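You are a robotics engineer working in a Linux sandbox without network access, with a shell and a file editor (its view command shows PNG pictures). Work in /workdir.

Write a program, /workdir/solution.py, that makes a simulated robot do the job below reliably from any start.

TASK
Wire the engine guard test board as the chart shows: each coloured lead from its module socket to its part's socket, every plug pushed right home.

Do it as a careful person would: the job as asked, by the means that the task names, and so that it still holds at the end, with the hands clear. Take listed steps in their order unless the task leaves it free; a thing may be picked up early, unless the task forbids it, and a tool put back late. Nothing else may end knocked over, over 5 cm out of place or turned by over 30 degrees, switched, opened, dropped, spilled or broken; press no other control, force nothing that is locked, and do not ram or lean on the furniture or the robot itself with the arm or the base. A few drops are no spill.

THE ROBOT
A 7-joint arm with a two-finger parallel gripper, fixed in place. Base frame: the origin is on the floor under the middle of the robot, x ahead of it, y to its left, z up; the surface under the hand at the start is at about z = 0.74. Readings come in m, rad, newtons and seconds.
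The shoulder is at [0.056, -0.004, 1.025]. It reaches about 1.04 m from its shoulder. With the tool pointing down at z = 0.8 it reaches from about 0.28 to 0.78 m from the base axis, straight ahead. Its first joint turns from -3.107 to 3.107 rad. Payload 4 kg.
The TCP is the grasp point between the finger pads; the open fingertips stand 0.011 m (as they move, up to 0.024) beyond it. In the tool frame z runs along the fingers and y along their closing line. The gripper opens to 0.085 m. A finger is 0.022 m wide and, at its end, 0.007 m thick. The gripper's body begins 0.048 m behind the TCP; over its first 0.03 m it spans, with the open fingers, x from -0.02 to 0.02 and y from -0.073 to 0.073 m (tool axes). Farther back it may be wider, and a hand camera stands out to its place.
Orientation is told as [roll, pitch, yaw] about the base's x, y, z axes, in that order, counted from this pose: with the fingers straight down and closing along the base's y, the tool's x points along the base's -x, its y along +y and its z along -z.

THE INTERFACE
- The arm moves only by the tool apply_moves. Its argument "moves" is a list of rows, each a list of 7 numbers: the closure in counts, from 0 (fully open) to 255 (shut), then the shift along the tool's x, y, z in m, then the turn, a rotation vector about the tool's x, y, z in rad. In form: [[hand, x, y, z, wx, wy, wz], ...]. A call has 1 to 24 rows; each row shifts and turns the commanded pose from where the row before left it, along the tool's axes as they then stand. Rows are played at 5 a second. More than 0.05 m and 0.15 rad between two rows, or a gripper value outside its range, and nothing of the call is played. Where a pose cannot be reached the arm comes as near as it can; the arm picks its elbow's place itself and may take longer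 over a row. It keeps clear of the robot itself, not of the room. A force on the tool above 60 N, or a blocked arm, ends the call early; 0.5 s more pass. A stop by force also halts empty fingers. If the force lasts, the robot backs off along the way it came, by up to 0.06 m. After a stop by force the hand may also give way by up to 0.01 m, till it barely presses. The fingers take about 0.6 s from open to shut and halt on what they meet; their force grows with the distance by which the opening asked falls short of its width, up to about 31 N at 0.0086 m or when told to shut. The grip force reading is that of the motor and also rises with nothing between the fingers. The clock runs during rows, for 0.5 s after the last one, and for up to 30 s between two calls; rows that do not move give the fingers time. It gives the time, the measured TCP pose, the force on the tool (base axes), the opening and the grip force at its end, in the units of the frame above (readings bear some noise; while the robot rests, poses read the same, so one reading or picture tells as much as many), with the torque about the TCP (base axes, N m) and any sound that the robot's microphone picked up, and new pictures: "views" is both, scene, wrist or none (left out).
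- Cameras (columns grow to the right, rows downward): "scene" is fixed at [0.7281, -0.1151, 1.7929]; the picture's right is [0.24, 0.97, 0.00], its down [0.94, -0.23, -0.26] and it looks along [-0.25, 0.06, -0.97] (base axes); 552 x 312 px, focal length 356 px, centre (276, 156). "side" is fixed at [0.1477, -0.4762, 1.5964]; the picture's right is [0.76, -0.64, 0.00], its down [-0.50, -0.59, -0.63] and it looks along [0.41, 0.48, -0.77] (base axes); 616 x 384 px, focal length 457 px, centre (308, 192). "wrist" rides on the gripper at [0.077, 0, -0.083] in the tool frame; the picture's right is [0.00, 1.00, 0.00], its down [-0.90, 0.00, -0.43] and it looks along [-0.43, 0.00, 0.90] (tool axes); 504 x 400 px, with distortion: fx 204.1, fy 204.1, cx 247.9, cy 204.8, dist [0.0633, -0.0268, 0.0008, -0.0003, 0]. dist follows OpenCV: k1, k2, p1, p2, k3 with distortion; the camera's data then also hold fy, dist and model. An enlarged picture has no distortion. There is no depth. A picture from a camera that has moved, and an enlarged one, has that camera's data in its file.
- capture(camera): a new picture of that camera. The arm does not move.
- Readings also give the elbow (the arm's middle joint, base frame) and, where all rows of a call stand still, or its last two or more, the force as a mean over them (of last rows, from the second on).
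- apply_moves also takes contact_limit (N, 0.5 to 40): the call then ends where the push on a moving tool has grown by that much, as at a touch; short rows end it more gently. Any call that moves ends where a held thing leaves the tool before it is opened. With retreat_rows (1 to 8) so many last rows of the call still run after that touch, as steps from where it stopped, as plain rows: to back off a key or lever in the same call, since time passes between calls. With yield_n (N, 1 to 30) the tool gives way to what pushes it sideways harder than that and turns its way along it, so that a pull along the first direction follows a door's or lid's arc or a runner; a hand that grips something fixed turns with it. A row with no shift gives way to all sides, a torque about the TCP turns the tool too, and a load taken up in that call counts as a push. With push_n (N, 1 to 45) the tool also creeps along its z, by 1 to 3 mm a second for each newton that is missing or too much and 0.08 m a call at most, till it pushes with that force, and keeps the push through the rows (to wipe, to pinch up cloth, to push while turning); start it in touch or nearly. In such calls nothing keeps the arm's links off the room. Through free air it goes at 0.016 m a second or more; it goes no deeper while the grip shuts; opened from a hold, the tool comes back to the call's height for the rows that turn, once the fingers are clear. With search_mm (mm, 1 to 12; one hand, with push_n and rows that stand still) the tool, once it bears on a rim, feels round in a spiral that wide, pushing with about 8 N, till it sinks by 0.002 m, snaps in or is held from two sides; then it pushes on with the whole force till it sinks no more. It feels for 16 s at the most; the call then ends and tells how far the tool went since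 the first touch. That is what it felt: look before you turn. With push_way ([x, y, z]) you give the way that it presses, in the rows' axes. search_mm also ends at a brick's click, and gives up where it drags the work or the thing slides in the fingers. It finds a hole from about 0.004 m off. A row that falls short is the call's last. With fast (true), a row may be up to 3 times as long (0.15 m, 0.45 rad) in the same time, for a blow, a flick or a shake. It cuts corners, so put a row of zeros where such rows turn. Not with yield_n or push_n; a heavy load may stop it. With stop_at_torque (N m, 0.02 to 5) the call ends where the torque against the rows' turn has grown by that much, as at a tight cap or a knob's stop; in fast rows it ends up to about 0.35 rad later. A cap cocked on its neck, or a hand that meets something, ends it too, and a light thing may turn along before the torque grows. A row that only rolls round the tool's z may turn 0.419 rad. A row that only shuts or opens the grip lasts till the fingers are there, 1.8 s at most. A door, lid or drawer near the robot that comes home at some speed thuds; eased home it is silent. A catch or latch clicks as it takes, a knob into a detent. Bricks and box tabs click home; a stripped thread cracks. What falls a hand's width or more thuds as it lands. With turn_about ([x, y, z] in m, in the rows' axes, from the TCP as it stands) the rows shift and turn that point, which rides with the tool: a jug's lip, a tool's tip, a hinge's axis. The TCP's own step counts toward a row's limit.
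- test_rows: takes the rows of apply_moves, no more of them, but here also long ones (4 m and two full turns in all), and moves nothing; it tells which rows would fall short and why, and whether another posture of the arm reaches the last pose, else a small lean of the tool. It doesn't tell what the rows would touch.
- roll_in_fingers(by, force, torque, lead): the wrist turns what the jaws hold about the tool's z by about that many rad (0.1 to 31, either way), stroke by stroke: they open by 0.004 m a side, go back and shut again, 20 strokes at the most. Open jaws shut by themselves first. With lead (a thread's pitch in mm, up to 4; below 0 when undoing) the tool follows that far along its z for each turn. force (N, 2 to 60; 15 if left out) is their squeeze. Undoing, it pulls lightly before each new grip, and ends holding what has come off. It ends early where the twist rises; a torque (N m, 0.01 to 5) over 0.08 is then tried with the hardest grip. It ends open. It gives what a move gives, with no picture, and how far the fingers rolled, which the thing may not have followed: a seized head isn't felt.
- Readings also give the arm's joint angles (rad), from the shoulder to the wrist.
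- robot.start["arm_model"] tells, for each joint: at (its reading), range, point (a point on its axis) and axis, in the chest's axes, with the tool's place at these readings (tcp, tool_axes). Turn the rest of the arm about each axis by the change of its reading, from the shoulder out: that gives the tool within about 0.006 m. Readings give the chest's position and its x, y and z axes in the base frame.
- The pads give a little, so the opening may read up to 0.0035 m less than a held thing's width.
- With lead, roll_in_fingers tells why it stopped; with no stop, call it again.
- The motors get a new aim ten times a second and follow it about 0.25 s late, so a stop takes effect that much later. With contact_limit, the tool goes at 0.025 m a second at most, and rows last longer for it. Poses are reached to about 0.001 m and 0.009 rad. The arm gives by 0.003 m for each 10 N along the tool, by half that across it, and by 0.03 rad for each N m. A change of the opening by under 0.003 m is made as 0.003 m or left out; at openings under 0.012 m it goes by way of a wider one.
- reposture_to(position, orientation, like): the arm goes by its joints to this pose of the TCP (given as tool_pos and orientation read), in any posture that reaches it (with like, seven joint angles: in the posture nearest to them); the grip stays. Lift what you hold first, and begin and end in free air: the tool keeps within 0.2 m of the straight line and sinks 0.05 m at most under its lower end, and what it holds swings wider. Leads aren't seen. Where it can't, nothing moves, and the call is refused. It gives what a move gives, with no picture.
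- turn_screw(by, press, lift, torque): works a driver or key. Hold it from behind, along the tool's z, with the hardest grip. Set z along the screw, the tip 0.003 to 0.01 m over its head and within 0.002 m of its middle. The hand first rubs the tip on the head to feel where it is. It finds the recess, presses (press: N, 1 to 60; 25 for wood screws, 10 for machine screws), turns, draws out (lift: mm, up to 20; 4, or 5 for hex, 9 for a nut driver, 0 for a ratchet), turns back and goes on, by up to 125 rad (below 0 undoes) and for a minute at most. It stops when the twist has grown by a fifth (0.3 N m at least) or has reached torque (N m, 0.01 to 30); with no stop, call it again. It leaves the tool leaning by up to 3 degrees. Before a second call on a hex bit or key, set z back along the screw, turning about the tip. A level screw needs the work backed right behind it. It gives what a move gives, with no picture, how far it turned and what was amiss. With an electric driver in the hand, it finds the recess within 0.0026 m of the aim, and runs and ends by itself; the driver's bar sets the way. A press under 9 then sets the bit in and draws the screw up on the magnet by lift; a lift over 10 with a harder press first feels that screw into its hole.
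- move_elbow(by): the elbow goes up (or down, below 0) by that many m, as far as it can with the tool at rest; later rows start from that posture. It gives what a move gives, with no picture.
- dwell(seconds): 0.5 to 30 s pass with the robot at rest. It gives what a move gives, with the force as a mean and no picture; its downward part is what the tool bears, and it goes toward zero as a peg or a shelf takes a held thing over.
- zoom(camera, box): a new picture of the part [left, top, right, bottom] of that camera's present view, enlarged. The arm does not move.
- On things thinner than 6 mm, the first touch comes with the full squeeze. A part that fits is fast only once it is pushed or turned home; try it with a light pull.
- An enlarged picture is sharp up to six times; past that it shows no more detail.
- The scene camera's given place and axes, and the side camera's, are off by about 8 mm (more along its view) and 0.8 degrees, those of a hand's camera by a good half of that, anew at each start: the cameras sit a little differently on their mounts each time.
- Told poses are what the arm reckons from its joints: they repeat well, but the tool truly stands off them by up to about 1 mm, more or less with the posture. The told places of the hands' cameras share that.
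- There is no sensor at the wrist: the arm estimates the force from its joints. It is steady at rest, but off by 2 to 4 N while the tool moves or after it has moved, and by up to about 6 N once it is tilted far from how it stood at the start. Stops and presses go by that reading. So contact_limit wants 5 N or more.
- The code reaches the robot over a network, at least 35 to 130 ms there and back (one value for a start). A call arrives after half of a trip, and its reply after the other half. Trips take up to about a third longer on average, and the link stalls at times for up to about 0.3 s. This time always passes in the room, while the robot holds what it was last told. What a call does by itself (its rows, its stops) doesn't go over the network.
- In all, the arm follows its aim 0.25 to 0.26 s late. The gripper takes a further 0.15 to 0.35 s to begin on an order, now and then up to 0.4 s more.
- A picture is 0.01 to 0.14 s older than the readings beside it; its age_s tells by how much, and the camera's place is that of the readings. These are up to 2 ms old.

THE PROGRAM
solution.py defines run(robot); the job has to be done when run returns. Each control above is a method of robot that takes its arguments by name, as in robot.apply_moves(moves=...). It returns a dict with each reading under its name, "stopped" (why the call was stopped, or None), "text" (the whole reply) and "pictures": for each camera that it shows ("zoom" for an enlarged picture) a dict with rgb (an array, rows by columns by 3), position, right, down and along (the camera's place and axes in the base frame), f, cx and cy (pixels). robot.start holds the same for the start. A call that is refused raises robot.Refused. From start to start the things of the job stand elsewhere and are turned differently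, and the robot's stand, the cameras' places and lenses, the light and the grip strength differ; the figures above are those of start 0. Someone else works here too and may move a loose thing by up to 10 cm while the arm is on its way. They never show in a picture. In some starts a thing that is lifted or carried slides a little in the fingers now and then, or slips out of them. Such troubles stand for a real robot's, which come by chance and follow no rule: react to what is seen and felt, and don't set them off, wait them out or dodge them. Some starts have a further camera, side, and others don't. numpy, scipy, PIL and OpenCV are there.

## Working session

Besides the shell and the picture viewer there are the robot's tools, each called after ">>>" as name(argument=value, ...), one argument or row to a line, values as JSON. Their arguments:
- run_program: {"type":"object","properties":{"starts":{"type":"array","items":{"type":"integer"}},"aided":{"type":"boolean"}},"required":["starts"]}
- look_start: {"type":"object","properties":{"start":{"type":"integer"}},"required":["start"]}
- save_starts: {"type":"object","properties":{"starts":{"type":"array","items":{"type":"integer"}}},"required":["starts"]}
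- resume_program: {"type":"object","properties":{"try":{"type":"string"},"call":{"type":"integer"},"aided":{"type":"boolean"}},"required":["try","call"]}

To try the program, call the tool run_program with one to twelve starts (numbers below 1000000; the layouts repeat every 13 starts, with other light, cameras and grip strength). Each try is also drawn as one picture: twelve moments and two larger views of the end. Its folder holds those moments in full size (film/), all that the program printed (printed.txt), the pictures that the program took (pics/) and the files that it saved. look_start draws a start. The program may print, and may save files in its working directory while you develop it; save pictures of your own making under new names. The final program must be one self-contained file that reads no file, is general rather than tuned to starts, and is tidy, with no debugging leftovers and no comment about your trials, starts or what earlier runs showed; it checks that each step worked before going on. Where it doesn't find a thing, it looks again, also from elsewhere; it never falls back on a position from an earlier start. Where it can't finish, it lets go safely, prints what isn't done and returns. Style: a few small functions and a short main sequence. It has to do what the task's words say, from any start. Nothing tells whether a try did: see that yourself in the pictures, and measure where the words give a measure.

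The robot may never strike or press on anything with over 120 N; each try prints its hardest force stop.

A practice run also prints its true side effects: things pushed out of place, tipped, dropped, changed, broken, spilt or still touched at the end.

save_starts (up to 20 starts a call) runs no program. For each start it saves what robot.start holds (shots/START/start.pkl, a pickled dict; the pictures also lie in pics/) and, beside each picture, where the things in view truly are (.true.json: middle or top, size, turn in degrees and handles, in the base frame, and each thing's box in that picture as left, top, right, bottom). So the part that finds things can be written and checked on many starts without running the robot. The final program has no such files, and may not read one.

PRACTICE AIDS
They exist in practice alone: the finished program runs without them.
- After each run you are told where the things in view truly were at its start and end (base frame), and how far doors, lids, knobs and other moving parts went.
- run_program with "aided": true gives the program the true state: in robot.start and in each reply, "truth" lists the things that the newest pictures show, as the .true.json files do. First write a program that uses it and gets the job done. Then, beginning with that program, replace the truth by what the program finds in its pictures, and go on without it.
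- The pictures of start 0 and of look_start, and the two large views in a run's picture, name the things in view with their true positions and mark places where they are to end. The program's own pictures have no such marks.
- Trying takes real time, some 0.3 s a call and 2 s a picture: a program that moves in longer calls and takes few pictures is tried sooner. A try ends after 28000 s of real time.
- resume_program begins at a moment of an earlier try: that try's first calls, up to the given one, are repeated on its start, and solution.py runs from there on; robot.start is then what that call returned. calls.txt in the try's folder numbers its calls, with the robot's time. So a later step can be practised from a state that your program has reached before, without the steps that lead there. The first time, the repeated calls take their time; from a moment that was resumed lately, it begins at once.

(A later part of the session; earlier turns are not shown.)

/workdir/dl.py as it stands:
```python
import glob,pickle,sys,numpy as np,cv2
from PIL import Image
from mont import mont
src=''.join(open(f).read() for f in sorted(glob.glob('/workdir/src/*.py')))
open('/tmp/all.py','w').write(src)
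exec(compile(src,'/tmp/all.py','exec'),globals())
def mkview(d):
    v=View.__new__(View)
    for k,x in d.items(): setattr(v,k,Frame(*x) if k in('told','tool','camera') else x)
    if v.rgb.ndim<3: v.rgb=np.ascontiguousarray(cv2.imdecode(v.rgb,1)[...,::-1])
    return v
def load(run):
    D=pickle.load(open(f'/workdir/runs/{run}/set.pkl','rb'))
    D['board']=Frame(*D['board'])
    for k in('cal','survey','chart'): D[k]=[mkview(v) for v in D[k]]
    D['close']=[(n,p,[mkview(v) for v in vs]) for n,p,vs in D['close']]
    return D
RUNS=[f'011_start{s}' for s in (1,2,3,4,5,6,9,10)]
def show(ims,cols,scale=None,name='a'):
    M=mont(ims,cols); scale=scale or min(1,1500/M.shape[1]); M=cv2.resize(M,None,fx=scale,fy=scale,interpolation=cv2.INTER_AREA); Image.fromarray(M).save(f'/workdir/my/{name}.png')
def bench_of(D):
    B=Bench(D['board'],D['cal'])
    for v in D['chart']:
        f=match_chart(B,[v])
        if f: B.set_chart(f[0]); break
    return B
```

```bash
cd /workdir && cat src/g*.py; cat dev/trace.py; cat dev/res.py; cat resume.py; cat refit.py
```

```text
# ---------------------------------------------------------------- handling

def holds(arm, grasp):
    return grasp.thickness[0] < arm.width < grasp.thickness[1]


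def take(arm, grasp, goals):
    """Goes to a grasp and, unless the fingers land on something, takes it; tells whether it is held."""
    arm.go(*goals)
    arm.open_to(grasp.opening)
    arm.go(grasp.tool.moved(0.02 * UP), step=0.02, rest=2)
    free = arm.force
    arm.go(grasp.tool, step=0.005, rest=2, bearing=True)
    if (arm.force - free)[2] < 12:
        arm.open_to(0.0)
    if not holds(arm, grasp):
        arm.open_to(grasp.opening)
    arm.go(grasp.tool.moved(0.03 * UP), step=0.006, rest=0, bearing=True)
    arm.go(grasp.tool.moved(HOVER * UP), step=0.02)
    return holds(arm, grasp)


def carry(arm, plan):
    """Takes what is held through a plan's poses; gives up where the lead catches on something or slips away."""
    for pose in plan.onward:
        may_tauten = pose.at[2] > arm.aim.at[2] + 0.15 or len(plan.onward) == 2
        if not arm.go(pose, step=0.03, **({"contact_limit": 12} if may_tauten else {})) or not holds(arm, plan.grasp):
            return False
    return True


def let_go(arm, opening):
    arm.open_to(opening)
    arm.go(arm.aim.moved(0.07 * UP), step=0.02)


def set_down(arm, tool):
    arm.go(tool, step=0.015, rest=2, bearing=True)
    let_go(arm, 0.03)


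def lay_aside(arm, bench, plan):
    """Lays what is held on a free part of the table near where it came from, if it can get there."""
    for tool in itertools.islice(layings(bench, plan.grasp, plan.tether), 15):
        over = tool.moved(HOVER * UP)
        if bench.passable([arm.aim, over]) and arm.can([over, tool]):
            if arm.go(over, step=0.025, contact_limit=15):
                set_down(arm, tool)
            return


def pushes(arm, home, start, most, count):
    """Pushes down towards `home` in short steps with up to about `most` N, giving way to sideways forces,
    which would jam the pin. Yields the height left and the force after each."""
    free, shift = arm.force, start * UP
    for step in range(count):
        arm.go(home.moved(shift + 0.0007 * level(2.4 * step) * (step > 4)), step=0.004, rest=2, bearing=True)
        gap, push = arm.pose.at - home.at, arm.force - free
        yield gap[2], push[2]
        shift += (0.00015 * push - 0.6 * gap) * [1, 1, 0] * (push[2] > 4) - 0.0025 * UP * (push[2] < most)


def start_pin(arm, seat, held):
    """Puts the held plug's pin into its socket as far as it goes lightly, feeling round for the hole if need be.
    The plug may have slid in the fingers, so depths count from where the pin has met the board."""
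    sideways, stops = unit(np.cross(UP, seat.times(held.inverse()).axes[:, 1])), []
    for x, y in FEELING:
        surface, touch = max(stops[-3:], default=PIN_LENGTH), 0.0
        home = seat.moved(x * sideways + y * np.cross(UP, sideways)).times(held.inverse())
        top = max(surface, PIN_LENGTH)
        arm.go(home.moved((top + 0.007) * UP), step=0.015, rest=2)
        for out, force in pushes(arm, home, top - 0.0045, 14, 10):
            touch, depth = max(touch, out * (force > 2.2)), surface - out
            if out < 0.002 or (depth > 0.0105 and force > 7) or (depth < 0.0025 and force > 9):
                break
        if touch - out > (0.002 if depth > 0.0095 else 0.0045) or (stops and depth > 0.004 and force > 7):
            arm.go(arm.pose, step=0.004, bearing=True)
            return True
        stops.append(out)
        arm.go(home.moved((max(top, out) + 0.009) * UP), step=0.01, rest=0, bearing=True)
        if out < min(stops[0], PIN_LENGTH) - 0.0022 or out < 0.003 or not arm.holding:
            break
    return False


def push_in(arm, home):
    """Pushes the held plug on till it snaps in. The pads can slide and so cushion the jolt."""
    start = arm.pose
    for gap, _ in pushes(arm, start, -0.006, 47, 16):
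        if "snap" in arm.heard or arm.reading["stopped"] or start.at[2] + gap < home.at[2]:
            break
    arm.go(arm.pose, step=0.004, bearing=True)


def feels_home(arm, home, allowed):
    """Whether a light touch ends at most `allowed` above `home`. A hard one would flatten a cord under the plug."""
    arm.go(home.moved(0.02 * UP), step=0.02, rest=2)
    arm.go(home.moved(-0.0035 * UP), step=0.004, rest=2, bearing=True)
    return -0.002 < (arm.pose.at - home.at)[2] < allowed


def press_home(arm, bench, socket):
    """Presses on the plug in a socket with the shut fingers; tells whether it has stayed home. One that was home
    before gets only a touch if it is still down, and may feel a little high, as a cord can lie on it."""
    top, tips = bench.holes[socket] + PLUG_LENGTH * UP, fingertip(0.0) * UP
    home = next(itertools.chain(leaning_poses(top, tips, lean_and_spin(arm.aim)[1]), leaning_poses(top, tips, 0.0)))
    arm.go(home.moved(0.07 * UP))
    arm.open_to(0.0)
    done = socket in bench.plugged and feels_home(arm, home, 0.0037)
    if not done:
        arm.go(home.moved(0.02 * UP), step=0.02, rest=2)
        for gap, force in pushes(arm, home, -0.006, 47, 18):
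            if gap < -0.002 or arm.reading["stopped"] or (force > 22 and not 0.003 < gap < 0.012):
                break
        done = feels_home(arm, home, 0.0008)
    arm.go(home.moved(HOVER * UP), step=0.02)
    return done


def park(arm, bench):
    """Sets down what is still held; brings the hand back over the table's near side, in the arm's plain posture."""
    if arm.holding:
        set_down(arm, arm.aim.moved((0.025 - bench.ground().hand_room(arm.aim, 0.03)) * UP))
    arm.open_to(WIDE_OPEN)
    goals = bench and route(arm, bench, PARKED)
    if not (goals and arm.go(*goals)):
        shift = PARKED.at - arm.aim.at
        arm.play([arm.aim.moved(shift * [t ** 2, t ** 2, 2 * t - t ** 2]) for t in np.linspace(0.05, 1, 20)])
    arm.repose(PARKED)


def deliver(arm, bench, socket, plan):
    """Carries out a plan from the moment that its grasp is held. What doesn't get there is laid aside."""
    arrived = carry(arm, plan)
    arm.heard.discard("snap")
    bench.missed += [] if arrived else [plan.grasp.tool]
    if arrived and not plan.seat:
        set_down(arm, plan.end)
        bench.laid.append(plan.end.times(plan.grasp.held))
    elif arrived and start_pin(arm, plan.seat, plan.grasp.held):
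        push_in(arm, plan.end)
        let_go(arm, RELEASE_OPENING)
        if press_home(arm, bench, socket):
            bench.plugged[socket], bench.laid = plan.seat, []
        else:
            bench.strike_off(socket)
            bench.vain_presses[socket] += 1
    elif arm.holding:
        arm.go(arm.aim.moved(arrived * HOVER * UP), step=0.02)
        lay_aside(arm, bench, plan)


def work_on(arm, bench, socket, rng, aside=False):
    """One step towards a plug that is home in this socket. A plug that again and again stays proud goes aside,
    and so does another lead that lies under it."""
    colour = bench.wiring[socket]
    seen = find_plugs(arm, bench, colour, 1 if bench.anchored(socket) else 2)
    proud = [s for s in seen if stands_in(bench, s, socket) and bench.vain_presses[socket] > 1]
    park(arm, bench)
    plans = itertools.chain(plug_plans(bench, socket, seen, rng, aside or proud), cord_plans(arm, bench, socket, rng))
    plan, goals = first_passable(arm, bench, plans)
    if not plan:
        if bench.anchored(socket) and not bench.missed:
            bench.strike_off(bench.partner(socket))
        bench.missed.clear()
    elif not take(arm, plan.grasp, goals):
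        bench.missed.append(plan.grasp.tool)
    else:
        bench.unseated.pop(colour, None)
        deliver(arm, bench, socket, plan)
        bench.racked = {hole: c for hole, c in bench.racked.items() if c != colour}
        bench.last_seen[colour] = [plan.tether] + [arm.aim.at] * (socket not in bench.plugged)
        if proud:
            clear_socket(arm, bench, socket, proud[0].views, rng)


def clear_socket(arm, bench, socket, views, rng):
    bench.vain_presses[socket] = 0
    other = pinched(bench, socket, views)
    if other is not None:
        bench.strike_off(other)
        park(arm, bench)
        work_on(arm, bench, other, rng, aside=True)


def check_all(arm, bench):
    """Feels for each wired plug once more and strikes off any that is no longer home."""
    for _ in range(2):
        arm.heard.clear()
        for socket in sorted(bench.plugged):
            if not press_home(arm, bench, socket):
                bench.strike_off(socket)
        if "pop" not in arm.heard:
            break


def next_socket(bench, steps):
    """The socket to work on. The parts' row comes first: leads near the robot first, but none on top of another.
    Then the module's row: the lead that lies uppermost first. One that is begun goes on for some steps."""
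    def rank(socket):
        if socket in MODULE_SOCKETS:
            return steps[socket] // 8 + 1.5, steps[socket] % 8 == 0, -list(bench.plugged).index(bench.partner(socket))
        nearness = min([bench.board.local(place)[0] for place in bench.last_seen[bench.wiring[socket]]], default=1.0)
        loose = [place for i in PART_SOCKETS if i not in bench.plugged and i != socket
                 for place in bench.last_seen[bench.wiring[i]]]
        covers = any(np.linalg.norm(lane(bench, socket) - place, axis=1).min() < 0.08 for place in loose)
        return steps[socket] // 4, steps[socket] % 4 == 0, nearness + 0.1 * covers

    ready = [i for i in range(len(SOCKETS)) if i in PART_SOCKETS or bench.anchored(i)]
    return min((i for i in ready if i not in bench.plugged), key=rank)


def note_leads(arm, bench):
    """A first look at where each lead's plugs lie."""
    for view in filter(None, [survey(arm, bench, tile) for tile in TILES]):
        for colour in COLOURS:
            places = blobs(bench, view, colour)[:2]
            bench.last_seen[colour] += [place for place in places if bench.fixtures[0].distance(place) > 0.013]


def wire_all(arm, bench):
    """Works on one socket after another till every plug has been felt to be home."""
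    rng, steps = np.random.default_rng(0), np.zeros(len(SOCKETS), int)
    while len(bench.plugged) < len(SOCKETS) and steps.sum() < MOST_STEPS:
        socket = next_socket(bench, steps)
        steps[socket] += 1
        with contextlib.suppress(arm.robot.Refused):
            work_on(arm, bench, socket, rng)
            if len(bench.plugged) == len(SOCKETS) or "pop" in arm.heard:
                check_all(arm, bench)
        park(arm, bench)


def find_bench(arm):
    """The bench with its board measured and its chart read, or None."""
    board = spot_board(arm)
    board, views = fit_board(arm, board) if board else (None, None)
    bench = board and Bench(board, views)
    if bench:
        bench.wiring = read_chart(arm, bench)
    return bench if bench and bench.wiring else None


def run(robot):
    arm = Arm(robot)
    park(arm, None)
    bench = find_bench(arm) or find_bench(arm)
    if bench is None:
        print("Not done: the board or its chart could not be made out, so nothing is wired.")
        return park(arm, None)
    note_leads(arm, bench)
    wire_all(arm, bench)
    for socket, colour in enumerate(bench.wiring):
        if socket not in bench.plugged:
            row = "part" if socket in PART_SOCKETS else "module"
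            print(f"Not done: the {colour} lead isn't home in its {row} socket.")


# ---- tracing
import pickle,time,traceback
LOG=open('log.txt','w'); SHEET=[]; DATA=[]; G={}
def say(*a): print(f"[{G['arm'].reading['clock']:.0f}]" if 'arm' in G else '',*a,file=LOG,flush=True)
def plain(o):
    if isinstance(o,View): return pack(o)
    if isinstance(o,Frame): return tuple(o)
    if isinstance(o,dict): return {k:plain(v) for k,v in o.items()}
    if isinstance(o,(list,tuple)): return [plain(v) for v in o]
    return o
def pack(v):
    d=plain(vars(v)); d['rgb']=cv2.imencode('.jpg',v.rgb[...,::-1],[cv2.IMWRITE_JPEG_QUALITY,97,cv2.IMWRITE_JPEG_SAMPLING_FACTOR,cv2.IMWRITE_JPEG_SAMPLING_FACTOR_444])[1]; return d
def loc(p): return ','.join(str(int(round(x*1000))) for x in G['bench'].board.local(p))
def add(im,tag):
    im=cv2.resize(im,(375,300),interpolation=cv2.INTER_AREA); cv2.putText(im,f"{G['arm'].reading['clock']:.0f} {tag}",(3,14),0,.5,(0,255,255),1); SHEET.append(im)
    cv2.imwrite(f'm{len(SHEET):03d}.jpg',im[...,::-1])
def outside(tag,point=None,span=.95):
    arm=G['arm']; c=arm.robot.start['pictures']['scene']; point=G['bench'].board.point([-.1,0,0]) if point is None else point
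    x,y,z=camera_frame(c).local(point); u,v=c['cx']+c['f']*x/z,c['cy']+c['f']*y/z; h=c['f']*span/z/2
    H,W=c['rgb'].shape[:2]
    add(arm.robot.zoom(camera='scene',box=[int(max(0,u-h)),int(max(0,v-h*.8)),int(min(W,u+h)),int(min(H,v+h*.8))])['pictures']['zoom']['rgb'],tag)
class Spy:
    def __init__(s,r): s.r,s.start,s.Refused,s.n=r,r.start,r.Refused,0
    def __getattr__(s,k):
        def call(**kw):
            s.n+=1
            try: out=getattr(s.r,k)(**kw)
            except s.r.Refused as e: say('  REFUSED',k,e); raise
            if out.get('truth'): G['truth']=out['truth']
            if k=='apply_moves':
                notes=[l for l in out['text'].split('\n') if 'heard' in l or 'reach' in l or 'short' in l]
                if out['stopped'] or notes: say('   !',out['stopped'] or '',[n[:150] for n in notes],'F',out['force'],'w',out['gripper_width'])
                G.setdefault('trail',[]).append((round(out['tool_pos'][2]*1000,1),round(out.get('mean force',out['force'])[2]),round(float(np.hypot(*out['force'][:2])))))
            return out
        return call
def wrap(name,after=None,before=None):
    f=globals()[name]
    def g(*a,**k):
        if before: before(*a)
        G['trail']=[]
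        r=f(*a,**k)
        if after: after(r,*a)
        return r
    globals()[name]=g
def ang(x): return int(round(np.degrees(x)))
def desc(p): return f"{loc(p.at)} tilt{ang(np.arccos(-p.axes[2,2]))} pin{ang(heading(p.axes[:,2]))} slv{ang(heading(p.axes[:,0]))}/{ang(np.arcsin(p.axes[2,0]))}"
def a_bench(b,arm):
    if b: G['bench']=b; say('bench',np.round(b.board.at,4),np.round(arm.mount_error,4),b.wiring); DATA.append(('bench',plain([b.board,b.chart,b.grey,b.wiring,arm.mount_error])))
wrap('find_bench',a_bench)
wrap('pinched',lambda r,*a:say('  pinched',r))
wrap('work_on',lambda r,arm,b,s,rng:(say('  ->','HOME' if s in b.plugged else 'not yet'),outside(f'after {s} {b.wiring[s]}')),lambda arm,b,s,rng:say(f'== socket {s} {b.wiring[s]} call {arm.robot.n}'))
_cv=close_views
def close_views(*a):
    G['views']=_cv(*a); return G['views']
def a_ex(s,arm,b,c,place,known):
    say('  examine',c,loc(place),len(G['views']),s and (desc(s.plug)+' standing'*bool(s.standing))); DATA.append(('examine',arm.reading['clock'],c,place,plain(G['views']),plain(known),s and plain(s.plug)))
wrap('examine',a_ex)
def a_cg(r,b,clouds,c,rng):
    say('  cord grasps',len(r),{k:len(v) for k,v in clouds.items() if len(v)}); DATA.append(('cord',G['arm'].reading['clock'],c,plain(G['views']),clouds))
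    if r:
        v=G['views'][0]; im=v.rgb.copy()
        for q in v.project(clouds[c]): cv2.circle(im,(int(q[0]),int(q[1])),0,(255,0,255),-1)
        for q in v.project(r[0].tool.point([[0,y,.024] for y in(-.012,.012)])): cv2.circle(im,(int(q[0]),int(q[1])),4,(0,255,0),-1)
        add(im,'cord')
wrap('cord_grasps',a_cg)
def a_fp(r,arm,b,plans):
    p=r[0]; G['plan']=p
    if not p: return say('  no plan')
    g=p.grasp; l,sp=lean_and_spin(g.tool)
    say(f"  plan {'insert' if p.seat else 'lay'} {'cord'*(g.thickness==CORD_GRIP)} cost{g.cost:.0f} at {loc(g.tool.at)} lean{ang(np.linalg.norm(l))} spin{ang(sp)} slant{ang(np.arctan2(g.held.axes[0,2],g.held.axes[2,2]))} open{g.opening}",p.seat and f'sleeve{ang(heading(p.seat.axes[:,0]))}' or '')
wrap('first_passable',a_fp)
def a_take(r,arm,g,goals):
    say('  take',r,arm.width,'' if r else G['trail'][-6:])
    if not r: add(arm.zoom(g.tool.at,.15).rgb,'missed')
wrap('take',a_take)
wrap('carry',lambda r,arm,p:say('  carry',r,arm.width,loc(arm.pose.at)))
def b_sp(arm,seat,held):
    v=arm.zoom(arm.pose.times(held).point([0,0,-.005]),.075); im=v.rgb.copy(); P=arm.pose.times(held)
    for q in v.project(np.r_[outline(P.at[None],P.axes[None],v.camera.at)[0][0],P.point([PIN_TIP])]): cv2.circle(im,(int(q[0]),int(q[1])),2,(0,255,0),-1)
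    add(im,'held')
def a_sp(r,arm,seat,held):
    z=seat.times(held.inverse()).at[2]*1000
    say('  start_pin',r,' '.join(f'{a-z:.0f}/{f}/{l}' for a,f,l in G['trail'] if a-z<26))
    if not r or len(G['trail'])>14: add(arm.zoom(seat.at,.08).rgb,f'pin {r}')
wrap('start_pin',a_sp,b_sp)
def a_ph(r,arm,b,s):
    z=(b.holes[s][2]+PLUG_LENGTH+fingertip(0))*1000
    say('  press',s,r,' '.join(f'{a-z:.1f}/{f}/{l}' for a,f,l in G['trail'] if a-z<22))
    if not r: add(arm.zoom(b.holes[s],.1).rgb,'press failed')
wrap('press_home',a_ph)
wrap('set_down',lambda r,arm,t:say('  laid at',loc(t.at),'pin',ang(heading(t.axes@G['plan'].grasp.held.axes[:,2])),'slv',ang(heading(t.axes@G['plan'].grasp.held.axes[:,0]))))
def a_in(r,arm,b):
    say('checked',len(b.plugged))
    if len(b.plugged)<12: return
    park(arm,b); [add(v.rgb,'end') for v in _cv(arm,b,b.holes[:12].mean(0)+.015*UP,.36,.3)]
wrap('check_all',a_in,lambda *a:say('== inspect'))
def b_ns(b,steps):
    if not steps.sum(): say('seen',{c:[loc(p) for p in ps] for c,ps in b.last_seen.items()},b.racked)
wrap('next_socket',None,b_ns)
_run=run; _init=Arm.__init__
def init(self,robot): _init(self,robot); G['arm']=self
Arm.__init__=init
def run(robot):
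    try: _run(Spy(robot))
    except Exception: say(traceback.format_exc()); print(traceback.format_exc()[-600:])
    finally:
        say('end'); pickle.dump(DATA,open('data.pkl','wb'))
        if 'bench' in G: print('plugged',len(G['bench'].plugged),'clock',G['arm'].reading['clock'])
wrap('curl',lambda r,*a:say('  curl',r))

def a_pi(r,arm,home):
    z=home.at[2]*1000
    say('  push_in','snap' in arm.heard,f"room{1000*G['bench'].ground().hand_room(home,RELEASE_OPENING):.1f}",' '.join(f'{a-z:.1f}/{f}/{l}' for a,f,l in G['trail']))
wrap('push_in',a_pi)

def _run(robot):
    robot.start=dict(robot.start); robot.start['pictures']={**robot.capture(camera='wrist')['pictures'],**robot.capture(camera='scene')['pictures']}
    print(robot.start['text'][:400])
    arm=Arm(robot); arm.mount_error=np.array([-0.0012101085868977332, 0.0011004548525729272, 0.004376849572105144, -0.006185825672024701, -0.006812184370590008, 0.0008189060776273268]); arm.closure=255 if arm.width<.02 else 0
    import warnings; warnings.simplefilter('ignore')
    b=Bench(Frame(np.array([0.7104574409625666, -0.060035032196505064, 0.7699571320028739]),np.array([[0.9999997278786422, 0.0007377280269225872, 0.0], [-0.0007377280269225871, 0.9999997278786422, 0.0], [0.0, 0.0, 1.0000000000000002]])),[arm.zoom(np.array([0.7104574409625666, -0.060035032196505064, 0.7699571320028739]),.3)]); b.grey=np.array([208.4609375, 204.29296875, 183.9375]); b.wiring=['yellow', 'green', 'white', 'red', 'blue', 'black', 'yellow', 'white', 'green', 'blue', 'red', 'black']
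    a_bench(b,arm); print('gap at resume',arm.pose.at[2]-b.holes[0][2]-PLUG_LENGTH-fingertip(0))
    arm.go(arm.pose.moved(.1*UP),step=.02)
    press_home(arm,b,0); press_home(arm,b,0); press_home(arm,b,2); press_home(arm,b,7)
    park(arm,b)
    examine(arm,b,'yellow',b.holes[0]+.014*UP,[]); [add(v.rgb,'end') for v in G['views']]
"""resume.py RUN CLOCK [socket=unseated] [nsteps] : writes dev/res.py, prints the call number"""
import sys,re,pickle,numpy as np
run,clock=sys.argv[1],float(sys.argv[2]); bad=[int(s) for s in sys.argv[3].split(',') if s]; n=int(sys.argv[4])
D=pickle.load(open(f'runs/{run}/data.pkl','rb')); board,chart,grey,wiring,me=[d for d in D if d[0]=='bench'][0][1]
plugged=[]
for l in open(f'runs/{run}/log.txt'):
    m=re.match(r'\[(\d+)\]',l)
    if not m or float(m[1])>clock: continue
    m=re.search(r'press (\d+) (\w+)',l)
    if m:
        s=int(m[1])
        if m[2]=='True' and s not in plugged: plugged.append(s)
        if m[2]=='False' and s in plugged: plugged.remove(s)
calls=[l.split() for l in open(f'runs/{run}/calls.txt')]
print('call',max(int(c[0]) for c in calls if float(c[1])<=clock+.6),'plugged',plugged)
L=lambda a:'np.array(%r)'%np.asarray(a).tolist()
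open('dev/res.py','w').write(f'''
def _run(robot):
    robot.start=dict(robot.start); robot.start['pictures']={{**robot.capture(camera='wrist')['pictures'],**robot.capture(camera='scene')['pictures']}}
    arm=Arm(robot); arm.mount_error={L(me)}; arm.closure=255 if arm.width<.02 else 0
    import warnings; warnings.simplefilter('ignore')
    b=Bench(Frame({L(board[0])},{L(board[1])}),[arm.zoom({L(board[0])},.3)]); b.grey={L(grey)}; b.wiring={wiring}; b.set_chart(Frame({L(chart[0])},{L(chart[1])}))
    a_bench(b,arm)
    for s in {plugged}: b.plugged[s]=upright(b.holes[s])
    for s in PART_SOCKETS: b.last_seen[b.wiring[s]]=[stage(b,s)]
    for s in {bad}: b.strike_off(s)
    park(arm,b); rng,steps=np.random.default_rng(0),np.zeros(12,int)
    for _ in range({n}):
        todo=[s for s in {bad} if s not in b.plugged]
        if ({bad} and not todo) or len(b.plugged)==12: break
        s=todo[0] if todo else next_socket(b,steps); steps[s]+=1
        work_on(arm,b,s,rng)
        if not {bad} and (len(b.plugged)==12 or 'pop' in arm.heard): check_all(arm,b)
        park(arm,b)
    for s in {bad}: [add(v.rgb,'end') for v in _cv(arm,b,b.holes[s]+.014*UP)]
''')
"""board + mount error of an untraced run, from its saved pictures"""
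from dl import *
import json,glob,os
def picture(f):
    j=json.load(open(f[:-3]+'json')); j['rgb']=cv2.imread(f)[...,::-1].copy(); return j
def refit(run):
    fs=sorted(glob.glob(f'/workdir/runs/{run}/pics/*_zoom.png'),key=lambda f:int(os.path.basename(f).split('_')[0]))
    it=iter(fs)
    class A:
        mount_error=np.zeros(6); mount=Frame(np.zeros(3),np.eye(3)); aim=None
        def go(s,*a,**k): pass
        def viewing_poses(s,*a): return iter([])
        def zoom(s,*a): return View(picture(next(it)),np.zeros(6),None,.085)
    a=A(); board,views=fit_board(a,spot_board(a))
    return Bench(board,views),a.mount_error
if __name__=='__main__':
    import sys
    b,me=refit(sys.argv[1]); print(b.board,me,b.grey)
    pickle.dump([('bench',[tuple(b.board),tuple(b.chart),b.grey,['yellow','green','white','red','blue','black','yellow','white','green','blue','red','black'],me])],open(f'runs/{sys.argv[1]}/data.pkl','wb'))
```

```bash
cd /workdir && cat src/d*.py src/e*.py | head -c 29000
```

```text
# ---------------------------------------------------------------- the board

def find_rings(view, middle, half, pitch):
    """Centres of the socket rings, dark or glaring, on the level plane through `middle`."""
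    grid = plane_grid(middle, half, pitch)
    grey = view.sample(view.rgb.mean(2, dtype=np.float32), grid, np.nan)
    n = int(0.0105 / pitch)
    radius = np.hypot(*np.mgrid[-n:n + 1, -n:n + 1]) * pitch
    inked = np.maximum(0.0022 - radius, 0.0005 - abs(radius - RING_RADIUS))
    pattern = cv2.GaussianBlur(np.clip(inked / pitch + 0.5, 0, 1).astype(np.float32), (0, 0), 1)
    unseen = cv2.dilate(np.isnan(grey).astype(np.uint8), np.ones_like(pattern, np.uint8))[n:-n, n:-n]
    match = abs(cv2.matchTemplate(np.nan_to_num(grey), pattern, cv2.TM_CCOEFF_NORMED)) * (1 - unseen)
    peaks = (match == cv2.dilate(match, np.ones_like(pattern, np.uint8))) & (match > 0.55)
    rings = []
    for i, j in np.argwhere(peaks[1:-1, 1:-1]) + 1:
        fine = [(c - a) / (2 * (2 * b - a - c) + 1e-9) for a, b, c in (match[i - 1:i + 2, j], match[i, j - 1:j + 2])]
        rings.append(grid[i + n, j + n] + pitch * np.array([*fine, 0.0]))
    return np.array(rings).reshape(-1, 3)


def match_sockets(rings):
    """The board frame that puts the most sockets on these rings, or None. They may be a little out of scale."""
    best, most = None, 8.5
    for (a, b), (p, q) in itertools.product(itertools.combinations(rings, 2), itertools.permutations(SOCKETS, 2)):
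        scale = np.linalg.norm(b - a) / np.linalg.norm(q - p)
        if np.linalg.norm(q - p) > 0.12 and abs(scale - 1) < 0.12:
            axes = turn(UP * (heading(b - a) - heading(q - p)))
            board = Frame((a + b - scale * axes @ (p + q)) / 2, axes)
            gaps = np.linalg.norm(board.point(scale * SOCKETS)[:, None] - rings, axis=2).min(1)
            score = np.sum(np.clip(1.5 - gaps / 0.004, 0, 1))
            if score > most:
                best, most = board, score
    return best


def spot_board(arm):
    """The board's rough frame, from a search over the table."""
    for height, x, y in itertools.product((0.36, 0.28), (0.62, 0.72, 0.52), (-0.05, 0.1, -0.2)):
        middle = np.array([x, y, TABLE_Z + BOARD_HEIGHT])
        arm.go(next(arm.viewing_poses(middle, middle + [-0.03, 0.0, height], 1.3 * height), arm.aim), rest=2)
        board = match_sockets(find_rings(arm.zoom(middle, 1.3 * height), middle, (0.22, 0.28), 0.0007))
        if board:
            return board
    return None


def fit_board(arm, board):
    """Fits the board's frame and the wrist camera's mounting to the sockets, seen from all sides.
    Gives the frame, or None where the sockets don't bear it out, and the views."""
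    middle, views, rings = board.point(SOCKETS.mean(0)), [], []
    for lean, spin, aside in BOARD_VIEWS:
        axes, aim = tool_axes(lean, spin), middle + aside * board.axes[:, 1]
        arm.go(Frame(aim - axes @ (arm.mount.at + [-0.05, 0.0, 0.24]), axes), rest=3)
        views.append(arm.zoom((aim + middle) / 2, 0.3))
        rings += [(views[-1], views[-1].project(ring)) for ring in find_rings(views[-1], middle, (0.17, 0.17), 0.0004)]

    def placed(x):
        return board.nudged(np.r_[x[:3], 0.0, 0.0, x[3]])

    def offsets(x):
        sockets = placed(x).point(SOCKETS)
        return np.array([view.project(sockets, view.told.nudged(x[4:])) - pixel for view, pixel in rings])

    def misfit(x, sockets):
        return offsets(x)[np.arange(len(rings)), sockets].ravel()

    if len(rings) < 30:
        return None, views
    fit = np.zeros(10)
    for loss in ("soft_l1", "soft_l1", "cauchy"):
        nearest = np.linalg.norm(offsets(fit), axis=2).argmin(1)
        fit = least_squares(misfit, fit, args=[nearest], loss=loss, x_scale=0.01).x
    agreeing = np.linalg.norm(offsets(fit), axis=2) < 2.5
    if agreeing.sum() < 30 or agreeing.any(0).sum() < 10:
        return None, views
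    arm.mount_error = fit[4:]
    for view in views:
        view.camera = view.told.nudged(arm.mount_error)
    return placed(fit), views


class Ground(namedtuple("Ground", "board heights")):
    """A height map of what stands on the table, in the board's frame, in cells of a millimetre."""

    def cells(self, points):
        local = self.board.local(points)
        index = np.clip((local[..., :2] + MAP_HALF) * 1000, 0, len(self.heights) - 1).astype(int)
        return index[..., 0], index[..., 1], local[..., 2]

    def room(self, points):
        """How high each point is above it."""
        i, j, z = self.cells(points)
        return z - self.heights[i, j]

    def hand_room(self, tool, width):
        return min(self.room(tool.point(points)).min() for points in hand_points(width))

    def with_balls(self, centres, radius):
        offsets = plane_grid(np.zeros(3), (radius, radius), 0.0007).reshape(-1, 3)
        offsets = offsets[np.linalg.norm(offsets, axis=1) < radius]
        offsets[:, 2] = np.sqrt(radius ** 2 - np.sum(offsets ** 2, 1))
        i, j, z = self.cells(np.reshape(centres, (-1, 1, 3)) + offsets)
        heights = self.heights.copy()
        np.maximum.at(heights, (i, j), z.astype(np.float32))
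        return Ground(self.board, heights)

    def lowered(self, depth):
        return Ground(self.board, self.heights - depth)

    def widened(self, margin):
        return Ground(self.board, cv2.dilate(self.heights, np.ones((2 * int(margin * 1000) + 1,) * 2, np.uint8)))


class Bench:
    """What is known of the table: the board, the chart and where the plugs were last seen."""

    def __init__(self, board, views):
        self.board, self.table_z = board, board.at[2] - BOARD_HEIGHT
        patch = plane_grid(board.point([-0.02, 0.0, 0.0]), (0.05, 0.1), 0.004)
        self.grey = np.nanmedian([v.sample(v.rgb.astype(np.float32), patch, np.nan) for v in views], (0, 1, 2))
        self.holes = board.point(np.r_[SOCKETS, RACK_HOLES])
        self.last_seen = {colour: [] for colour in COLOURS}
        self.wiring, self.missed, self.laid = None, [], []
        self.tiles, self.racked, self.plugged, self.unseated = {}, {}, {}, {}
        self.vain_presses = [0] * len(SOCKETS)
        self.set_chart(board.times(CHART_PLACE))

    def set_chart(self, chart):
        self.chart = chart
        self.fixtures = [Box(self.board, *fixture) for fixture in FIXTURES + [TABLE]] + [Box(chart, *CHART_SHEET)]
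        heights = np.full((int(2000 * MAP_HALF),) * 2, -BOARD_HEIGHT, np.float32)
        for low, high, _ in FIXTURES + SURROUNDINGS:
            (i, j), (k, m) = ((np.array([low[:2], high[:2]]) + MAP_HALF) * 1000).round().astype(int)
            heights[i:k, j:m] = np.maximum(heights[i:k, j:m], high[2])
        sheet = chart.point(plane_grid(np.mean(CHART_SHEET[:2], 0), np.ptp(CHART_SHEET[:2], axis=0)[:2] / 2, 0.003))
        self.bare = Ground(self.board, heights).with_balls(sheet, 0.004)
        self.airspace = self.bare.widened(0.015)

    def partner(self, socket):
        """The socket at the other end of this one's lead."""
        return next(i for i, colour in enumerate(self.wiring) if i != socket and colour == self.wiring[socket])

    def anchored(self, socket):
        return self.partner(socket) in self.plugged

    def strike_off(self, socket):
        """Notes that the plug in this socket has to be put in anew."""
        self.plugged.pop(socket, None)
        self.unseated[self.wiring[socket]] = [self.holes[socket] + PLUG_LENGTH / 2 * UP]

    def alike(self, colour, wary):
        """The fixed things that could be mistaken for this colour's lead; the board is one only for the wary."""
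        return [box for box in self.fixtures[0 if wary else 1:] if colour in box.alike]

    def distance(self, points):
        """How far points are from the nearest fixed thing."""
        return np.min([box.distance(points) for box in self.fixtures], 0)

    def ground(self, but=None):
        """The height map with the standing plugs, but for one at this place."""
        holes = [plug.at for plug in self.plugged.values()] + [self.board.point(RACK_HOLES[i]) for i in self.racked]
        tops = [hole + 0.022 * UP for hole in holes if but is None or np.linalg.norm((hole - but)[:2]) > 0.008]
        return self.bare.with_balls(tops, 0.01)

    def passable(self, poses):
        """Whether the nearly shut hand passes over all fixed things on its way through these poses."""
        return all(self.bare.hand_room(pose, 0.03) > 0.02 for pose in path(poses, 0.04))

    def clear(self, pose):
        """Whether the open hand is well away from everything here."""
        x, _, z = self.board.local(pose.point(hand_points(WIDE_OPEN)[1])).T
        return self.airspace.hand_room(pose, WIDE_OPEN) > 0.02 and not np.any((x > SHELF[0]) & (z > SHELF[1]))


def route(arm, bench, goal):
    """Poses that lead to the goal clear of the furniture and within the arm's reach, or None."""
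    for up, back in ((0.0, 0.0), (0.05, 0.0), (0.06, 0.08), (0.1, 0.18)):
        shift = up * UP - back * bench.board.axes[:, 0]
        goals = [arm.aim.moved(shift), goal.moved(shift), goal] if up else [goal]
        if all(map(bench.clear, path([arm.aim, *goals], 0.03))) and arm.can(goals):
            return goals
    return None


def look(arm, bench, point, eye, span):
    """An enlarged picture of `point` taken from `eye`, or None if the camera can't get there."""
    for pose in itertools.islice(filter(bench.clear, arm.viewing_poses(point, eye, span)), 0, 20, 3):
        goals = route(arm, bench, pose)
        if goals and arm.go(*goals, rest=2):
            return arm.zoom(point, span)
    return None


def match_chart(bench, views):
    """The chart's frame and the colour of each of its dots, or None where the views leave doubt."""
    painted, blots, rng = [c for c in COLOURS if c != "white"], [], np.random.default_rng(0)
    for view in views:
        image, open_sight = view.balanced(bench.grey), view.ranges(hand_boxes(view.tool, view.width)[:7], 0.003) > 1
        blots.append(np.dstack([thickness(likeness(image, colour) * open_sight) for colour in painted]))

    def radii(view, blot, dots):
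        return view.sample(blot, dots) * np.linalg.norm(dots - view.camera.at, axis=-1) / view.f

    chart = bench.board.times(CHART_PLACE)
    for scale in (1.0, 0.2, 0.05):
        x, y, yaw = scale * rng.uniform(-1, 1, (3, 20000, 1)) * np.reshape([0.06, 0.1, 0.3], (3, 1, 1))
        at, axes = chart.at + np.hstack([x, y, 0 * x]), turn(yaw * UP) @ chart.axes
        dots = at[:, None] + CHART_DOTS @ axes.transpose(0, 2, 1)
        best = sum(radii(v, cv2.GaussianBlur(b.max(-1), (0, 0), 2), dots).sum(1) for v, b in zip(views, blots)).argmax()
        chart = Frame(at[best], axes[best])
    sizes = np.max([[radii(v, b[..., k].copy(), dots[best][None])[0] for k in range(len(painted))]
                    for v, b in zip(views, blots)], 0)
    wiring = [painted[size.argmax()] if size.max() > 0.004 else "white" for size in sizes.T]
    return (chart, wiring) if sorted(wiring[:6]) == sorted(wiring[6:]) == sorted(COLOURS) else None


def read_chart(arm, bench):
    """The lead colour that the chart shows for each socket, or None."""
    views = []
    for eye in ((-0.07, 0.0, 0.3), (-0.08, 0.1, 0.26), (-0.08, -0.1, 0.26), (-0.14, 0.0, 0.24), (-0.02, 0.0, 0.34)):
        views += filter(None, [look(arm, bench, bench.chart.at, bench.board.point(eye), 0.58)])
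        found = views and (match_chart(bench, views[-1:]) or match_chart(bench, views))
        if found:
            bench.set_chart(found[0])
            return found[1]
    return None


# ---------------------------------------------------------------- finding plugs

Sighting = namedtuple("Sighting", "plug standing views")


def plug_box(plug):
    return Box(plug, (-0.008, -0.008, -PLUG_LENGTH - 0.001), (0.008, 0.008, 0.001))


def upright(hole, sleeve=0.0):
    """The frame of a plug that is home in a hole."""
    return Frame(hole, turn(UP * sleeve) @ turn([np.pi, 0.0, 0.0]))


def top_seen(view, mask, hole):
    """How much of the mask lies where the top face of a plug in this hole would be."""
    return view.sample(mask, plane_grid(hole + PLUG_LENGTH * UP, (0.0045, 0.0045), 0.001)).mean()


def outline(at, axes, eye):
    """Points on the outlines of plugs (at: n x 3, axes: n x 3 x 3) as seen from `eye`, and outward normals.
    The last eight are on the sleeve."""
    fillet, taper = 0.0011, 0.013
    arc, heights = np.linspace(0.2, np.pi - 0.2, 11)[:, None], np.linspace(-0.002, -0.026, 10)[:, None]
    at, sleeve, axis = at[:, None], axes[:, None, :, 0], axes[:, None, :, 2]
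    points, normals = [], []
    for way, z in ((1, -fillet), (-1, fillet - PLUG_LENGTH)):
        sight = unit(at + z * axis - eye)
        facing = np.sum(axis * sight, -1, keepdims=True)
        side = unit(np.cross(axis, sight))
        normal = unit(side * abs(facing) * np.cos(arc) + way * np.cross(sight, side) * np.sin(arc))
        rim = side * np.cos(arc) - way * np.sign(facing) * np.cross(side, axis) * np.sin(arc)
        points.append(at + z * axis + (PLUG_RADIUS + taper * z - fillet) * rim + fillet * normal)
        normals.append(normal)
    cylinders = ((axis, PLUG_RADIUS + taper * heights, at + heights * axis),
                 (sleeve, SLEEVE_RADIUS, at + SLEEVE_Z * axis + np.linspace(0.01, 0.016, 4)[:, None] * sleeve))
    for line, size, middles in cylinders:
        side = unit(np.cross(line, middles - eye))
        points += [middles + size * side, middles - size * side]
        normals += [side, -side]
    return np.concatenate(points, 1), np.concatenate(normals, 1)


def lead_mask(bench, view, colour):
    """How much each pixel looks like this colour's lead. Over the board, only a pinker tint tells the white one."""
    image = view.balanced(bench.grey)
    mask = likeness(image, colour)
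    pale = colour == "white" and (mask > 0) & (view.ranges(bench.fixtures[:1], 0.001) < 1)
    if np.sum(pale) > 5000:
        red, green, blue = cv2.GaussianBlur(image, (0, 0), 1.5)[pale].T
        tint = np.sqrt(red * blue) / green
        mask[pale] *= ramp(tint - np.median(tint), 0.008, 0.008)
    return mask


class Silhouette:
    """What one view shows of the plugs of one colour, but for the `known` ones."""

    def __init__(self, bench, view, colour, known=()):
        self.view, self.image = view, view.balanced(bench.grey)
        self.free = view.ranges(bench.fixtures + hand_boxes(view.tool, view.width + 0.003)[:7])
        self.mask = lead_mask(bench, view, colour) * (view.ranges(map(plug_box, known)) > self.free - 0.001)
        self.soft = cv2.GaussianBlur(self.mask, (0, 0), view.f / 250)

    def visible(self, points):
        return self.view.sample(self.free, points) > np.linalg.norm(points - self.view.camera.at, axis=-1) - 0.004

    def contrast(self, at, axes, gap):
        """For each plug pose and outline point, how much more of the colour lies inside than outside."""
        points, normals = outline(at, axes, self.view.camera.at)
        inside, outside = (self.view.sample(self.soft, points + g * normals) for g in (-gap, gap))
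        return np.where(self.visible(points), inside * (1.25 - outside), 0.4)

    def edges(self, plug, search):
        """The outline's points and normals, how far out the picture has each edge, and how clear it is."""
        points, normals = (a[0] for a in outline(plug.at[None], plug.axes[None], self.view.camera.at))
        steps = np.arange(-search - 0.0008, search + 0.00085, 0.0001)
        lines = points[:, None] + steps[:, None] * normals[:, None]
        colours, mask = np.sqrt(self.view.sample(self.image, lines) + 0.02), self.view.sample(self.mask, lines)
        change = colours[:, 10:-6] - colours[:, 6:-10]
        slope = np.linalg.norm(change - 0.7 * change.mean(-1, keepdims=True), axis=-1)
        clear = slope * (0.03 + mask[:, :-16]) * (1.3 - mask[:, 16:]) * (1 - 0.4 * (steps[8:-8] / search) ** 2)
        near = slope ** 4 * (abs(np.arange(slope.shape[1]) - clear.argmax(1)[:, None]) <= 3) + 1e-15
        weights = np.clip(clear.max(1) / 0.02 - 0.15, 0, 1) * self.visible(points + 0.001 * normals)
        return points, normals, near @ steps[8:-8] / near.sum(1), weights


def blobs(bench, view, colour, known=(), wary=True):
    """Rough places of the things in a view that have this colour and a plug's thickness, the thickest first.
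    A wary search leaves out white ones over the board."""
    floor = view.ranges(bench.fixtures)
    alike = bench.alike(colour, wary) + hand_boxes(view.tool, view.width)[:7]
    mask = lead_mask(bench, view, colour) * (view.ranges(alike + [*map(plug_box, known)], 0.003) > floor)
    radius = thickness(mask) * (np.minimum(floor, 1) - 0.015) / view.f
    _, patch = cv2.connectedComponents((radius > 0.003).astype(np.uint8))
    radius[np.isin(patch, patch[radius > 0.016])] = 0
    radius = cv2.GaussianBlur(radius, (0, 0), 0.002 * view.f / np.median(floor))
    places = []
    while radius.max() > 0.0036:
        row, column = np.unravel_index(radius.argmax(), radius.shape)
        places.append(view.camera.at + view.ray([column, row]) * (floor[row, column] - 0.011))
        cv2.circle(radius, (int(column), int(row)), int(0.022 * view.f / floor[row, column]), 0, -1)
    return places


def best_poses(shapes, at, axes, gap, count, part=slice(0, -8)):
    score = sum(s.contrast(at, axes, gap)[:, part].mean(1) for s in shapes)
    return [Frame(at[i], axes[i]) for i in np.argsort(-score)[:count]]


def scatter(plug, shift, swing, count, rng):
    """Poses round a plug's, turned about its middle; the first is its own."""
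    noise = rng.normal(size=(count, 6)) * (np.arange(count) > 0)[:, None]
    axes = plug.axes @ turn(swing * noise[:, 3:] * [1, 1, 0])
    return plug.point(PLUG_MIDDLE) + shift * noise[:, :3] - axes @ PLUG_MIDDLE, axes


def with_sleeve(shapes, plug, flips=(0, np.pi)):
    """The same body, with its pin and sleeve on the sides where the pictures show the sleeve."""
    axes = np.array([plug.axes @ turn([flip, 0, 0]) @ turn(UP * angle)
                     for flip in flips for angle in np.arange(0, 2 * np.pi, 0.13)])
    return best_poses(shapes, plug.point(PLUG_MIDDLE) - axes @ PLUG_MIDDLE, axes, 0.0013, 1, slice(-8, None))[0]


def snap(shapes, plug, stiffness=np.zeros((6, 6))):
    """Moves a plug's outline onto the pictures' edges, against a stiffness that holds it where it is.
    Gives the pose and the share of the edges in sight that agree."""
    start, damping = plug, np.diag([0.1] * 3 + [2e-5] * 3 + [3])
    stiffness = np.pad(stiffness, (0, 1))
    for search in (0.002, 0.002, 0.0014, 0.001, 0.001, 0.0007):
        points, normals, gaps, clear = map(np.concatenate, zip(*(s.edges(plug, search) for s in shapes)))
        normals = normals @ plug.axes
        slopes = np.c_[normals, np.cross(plug.local(points), normals), np.ones(len(gaps))]
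        change, pull = np.zeros(7), stiffness @ np.r_[plug.change_to(start), 0.0]
        for _ in range(5):
            weighted = slopes.T * clear / (1 + (4 * (gaps - slopes @ change) / search) ** 2)
            change = np.linalg.solve(weighted @ slopes + damping + stiffness, weighted @ gaps + pull)
        plug = plug.nudged(change[:6])
    return plug, np.sum((abs(gaps - slopes @ change) < 0.0004) * clear) / max(len(gaps), 25 * len(shapes))


def standing_plug(shapes, hole):
    """The plug that the views show standing in this hole, or None; and how sure that is."""
    outs = np.arange(-0.002, 0.017, 0.0005)
    scores = np.array([[top_seen(s.view, s.mask, hole + out * UP) for s in shapes] for out in outs])
    at, axes = hole + outs[:, None] * UP, np.tile(upright(hole).axes, (len(outs), 1, 1))
    plug = with_sleeve(shapes, best_poses(shapes, at, axes, 0.0012, 1, slice(11, 22))[0], [0])
    plug, agreeing = snap(shapes, plug, np.diag([20, 20, 0, 0.02, 0.02, 0]))
    has_top = scores.mean(1).max() > 0.55 and scores.min(1).max() > 0.25
    return (plug, agreeing + 0.27) if has_top and agreeing > 0.13 else (None, 0)


def lying_plug(bench, shapes, near):
    """The plug that the views show near this place, or None; and how sure that is."""
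    rng = np.random.default_rng(0)
    grid = near + np.mgrid[-10:11, -10:11, -10:21].transpose(1, 2, 3, 0) * 0.002
    depth = [np.where(s.visible(grid), s.view.sample(thickness(s.mask), grid) / s.view.f
                      * np.linalg.norm(grid - s.view.camera.at, axis=-1), 0.003) for s in shapes]
    core = np.mean(np.minimum(depth, PLUG_RADIUS), 0) - 0.04 * np.linalg.norm((grid - near)[..., :2], axis=-1)
    core[bench.distance(grid) < 0.004] = -1
    middles = grid.reshape(-1, 3)[rng.choice(np.argsort(-core.ravel())[:80], 3000)]
    axes = Rotation.random(3000, random_state=0).as_matrix()
    guesses = best_poses(shapes, middles - axes @ PLUG_MIDDLE, axes, 0.002, 5)
    for shift, swing in ((0.003, 0.2), (0.002, 0.12), (0.001, 0.08), (0.0006, 0.04)):
        guesses = [best_poses(shapes, *scatter(g, shift, swing, 100, rng), 0.0015, 1)[0] for g in guesses]
    plug, agreeing = max((snap(shapes, with_sleeve(shapes, g)) for g in guesses), key=lambda fit: fit[1])
    return (plug, agreeing) if agreeing > 0.37 else (None, 0)


def close_views(arm, bench, point, span=0.11, height=0.2):
    """Enlarged pictures of a place from four sides, each as slanting as the things round it allow.
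    Near the board the hand keeps higher, as wired leads arch up there."""
    x, y, _ = bench.board.local(point)
    height, views = max(height, 0.27 * (x > -0.25 and abs(y) < 0.21)), []
    for side in (0, 1, 2, 3):
        for slant in (0.65, 0.4, 0.15):
            way = bench.board.axes @ (UP + np.tan(slant) * level(side * np.pi / 2))
            eye = point + way * max(bench.table_z + height - point[2], 0.16)
            hidden = bench.distance(point + np.arange(0.008, 0.2, 0.002)[:, None] * way).min() < 0.002
            view = None if hidden and slant > 0.2 else look(arm, bench, point, eye, span)
            if view:
                views.append(view)
                break
    return views


def examine(arm, bench, colour, place, known):
    """A close look at a place where a plug seems to be; gives the sighting or None."""
    views = close_views(arm, bench, place)
    if len(views) < 2:
        return None
    shapes = [Silhouette(bench, view, colour, known) for view in views]
    fits = [standing_plug(shapes, hole) for hole in bench.holes if np.linalg.norm((hole - place)[:2]) < 0.025]
    plug, _ = max(fits + [lying_plug(bench, shapes, place)], key=lambda fit: fit[1])
    if plug is None or any(plug_box(other).distance(plug.point(PLUG_MIDDLE)) < 0.003 for other in known):
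        return None
    return Sighting(plug, bench.distance(plug.point(PIN_TIP)) < -0.004 and plug.axes[2, 2] < -0.9, views)


def survey(arm, bench, tile, aside=0.0):
    """Looks over one part of the table and notes which plugs stand in the holes that it shows well."""
    x, y = tile
    middle = bench.board.point([x, y, -BOARD_HEIGHT])
    view = look(arm, bench, middle, bench.board.point([x - 0.03 - aside, 0.78 * y + np.copysign(aside, y), 0.31]), 0.44)
    if view:
        image = view.balanced(bench.grey)
        masks = {colour: likeness(image, colour) for colour in COLOURS}
        bench.tiles[tile] = view, masks
        for index, hole in enumerate(bench.board.point(RACK_HOLES)):
            if np.linalg.norm(hole - middle) < 0.2:
                bench.racked[index] = max(COLOURS, key=lambda colour: top_seen(view, masks[colour], hole))
                if top_seen(view, masks[bench.racked[index]], hole) < 0.6:
                    del bench.racked[index]
    return view


def likely_places(bench, view, colour, known):
    """Where plugs of this colour seem to be: first those in the racks, then the loose ones in this view."""
    racked = [upright(bench.board.point(RACK_HOLES[i])) for i, c in bench.racked.items() if c == colour]
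    return [plug.point(PLUG_MIDDLE) for plug in racked] + blobs(bench, view, colour, known + racked)


def find_plugs(arm, bench, colour, count):
    """Sightings of up to `count` plugs of this colour that aren't wired yet. If there is none, it looks again
    from elsewhere."""
    found, examined, wired = [], [], list(bench.plugged.values())

    def remoteness(tile):
        return min([np.linalg.norm(bench.board.local(p)[:2] - tile) for p in bench.last_seen[colour]], default=0)

    def places():
        yield from bench.unseated.get(colour, [])
        for aside in (0.0, 0.06):
            for tile in sorted(TILES, key=remoteness):
                view = survey(arm, bench, tile, aside)
                yield from likely_places(bench, view, colour, wired + [s.plug for s in found])[:4] if view else []
            if found:
                break
            view = survey(arm, bench, BOARD_TILE, aside)
            yield from blobs(bench, view, colour, wired, wary=False)[:4] if view else []

    for place in places():
        taken = [plug_box(s.plug).distance(place) < 0.008 for s in found]
        if not any(taken + [np.linalg.norm(place - other) < 0.012 for other in examined]):
            examined.append(place)
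            found += filter(None, [examine(arm, bench, colour, place, wired + [s.plug for s in found])])
        if len(found) == count:
            break
    bench.last_seen[colour] = [s.plug.at for s in found] or examined[:2] + bench.last_seen[colour][-1:]
    return found
```

```bash
cd /workdir && for s in 86 87 89; do echo == $s; ls runs/032_start$s; cat runs/032_start$s/printed.txt | tail -20; ls runs/032_start$s/pics | wc -l; done; tail -60 runs/032_start87/calls.txt
```

```text
== 86
calls.txt
film
film.png
pics
printed.txt
solution.py
Not done: the white lead isn't home in its module socket.
Not done: the white lead isn't home in its part socket.
1958
== 87
calls.txt
film
film.png
pics
printed.txt
solution.py
    wire_all(arm, bench)
    ~~~~~~~~^^^^^^^^^^^^
  File "solution.py", line 1377, in wire_all
    park(arm, bench)
    ~~~~^^^^^^^^^^^^
  File "solution.py", line 1272, in park
    if not (goals and arm.go(*goals)):
                      ~~~~~~^^^^^^^^
  File "solution.py", line 278, in go
    return self.play(path([self.aim, *goals], step) + [goals[-1]] * rest, **options)
           ~~~~~~~~~^^^^^^^^^^^^^^^^^^^^^^^^^^^^^^^^^^^^^^^^^^^^^^^^^^^^^^^^^^^^^^^^
  File "solution.py", line 268, in play
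    self.reading = self.robot.apply_moves(moves=self.rows(part), **options)
                   ~~~~~~~~~~~~~~~~~~~~~~^^^^^^^^^^^^^^^^^^^^^^^^^^^^^^^^^^
           ~~~~~~~~~~~~^^
Refused: row 1 steps farther than a row can; nothing moved
318
== 89
calls.txt
film
film.png
pics
printed.txt
solution.py
460
1308 2251.5 s apply_moves
1309 2251.6 s test_rows
1310 2255.6 s apply_moves
1311 2256.5 s reposture_to
1312 2257.8 s test_rows
1313 2257.8 s test_rows
1314 2261.8 s apply_moves
1315 2263.6 s apply_moves
1316 2265.8 s apply_moves
1317 2267.9 s apply_moves
1318 2269.3 s apply_moves
1319 2271.3 s apply_moves
1320 2273.3 s apply_moves
1321 2276.6 s apply_moves
1322 2278.8 s apply_moves
1323 2281.1 s apply_moves
1324 2282.7 s apply_moves
1325 2284.7 s apply_moves
1326 2286.2 s apply_moves
1327 2286.3 s test_rows
1328 2289.3 s apply_moves
1329 2290.9 s reposture_to
1330 2291.0 s test_rows
1331 2294.2 s apply_moves
1332 2294.2 s zoom
1333 2294.5 s test_rows
1334 2298.3 s apply_moves
1335 2298.4 s zoom
1336 2298.5 s test_rows
1337 2301.8 s apply_moves
1338 2301.9 s zoom
1339 2302.0 s test_rows
1340 2306.8 s apply_moves
1341 2306.9 s zoom
1342 2307.0 s test_rows
1343 2312.3 s apply_moves
1344 2313.9 s apply_moves
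1345 2314.0 s zoom
1346 2315.9 s apply_moves
1347 2316.0 s test_rows
1348 2320.0 s apply_moves
1349 2320.8 s reposture_to
1350 2322.1 s test_rows
1351 2322.2 s test_rows
1352 2326.6 s apply_moves
1353 2328.0 s apply_moves
1354 2330.3 s apply_moves
1355 2332.7 s apply_moves
1356 2334.1 s apply_moves
1357 2336.1 s apply_moves
1358 2338.0 s apply_moves
1359 2343.4 s apply_moves
1360 2346.6 s apply_moves
1361 2348.7 s apply_moves
1362 2351.1 s apply_moves
1363 2352.5 s apply_moves
1364 2354.4 s apply_moves
1365 2357.3 s apply_moves
1366 2357.4 s test_rows
1367 2362.7 s apply_moves
```

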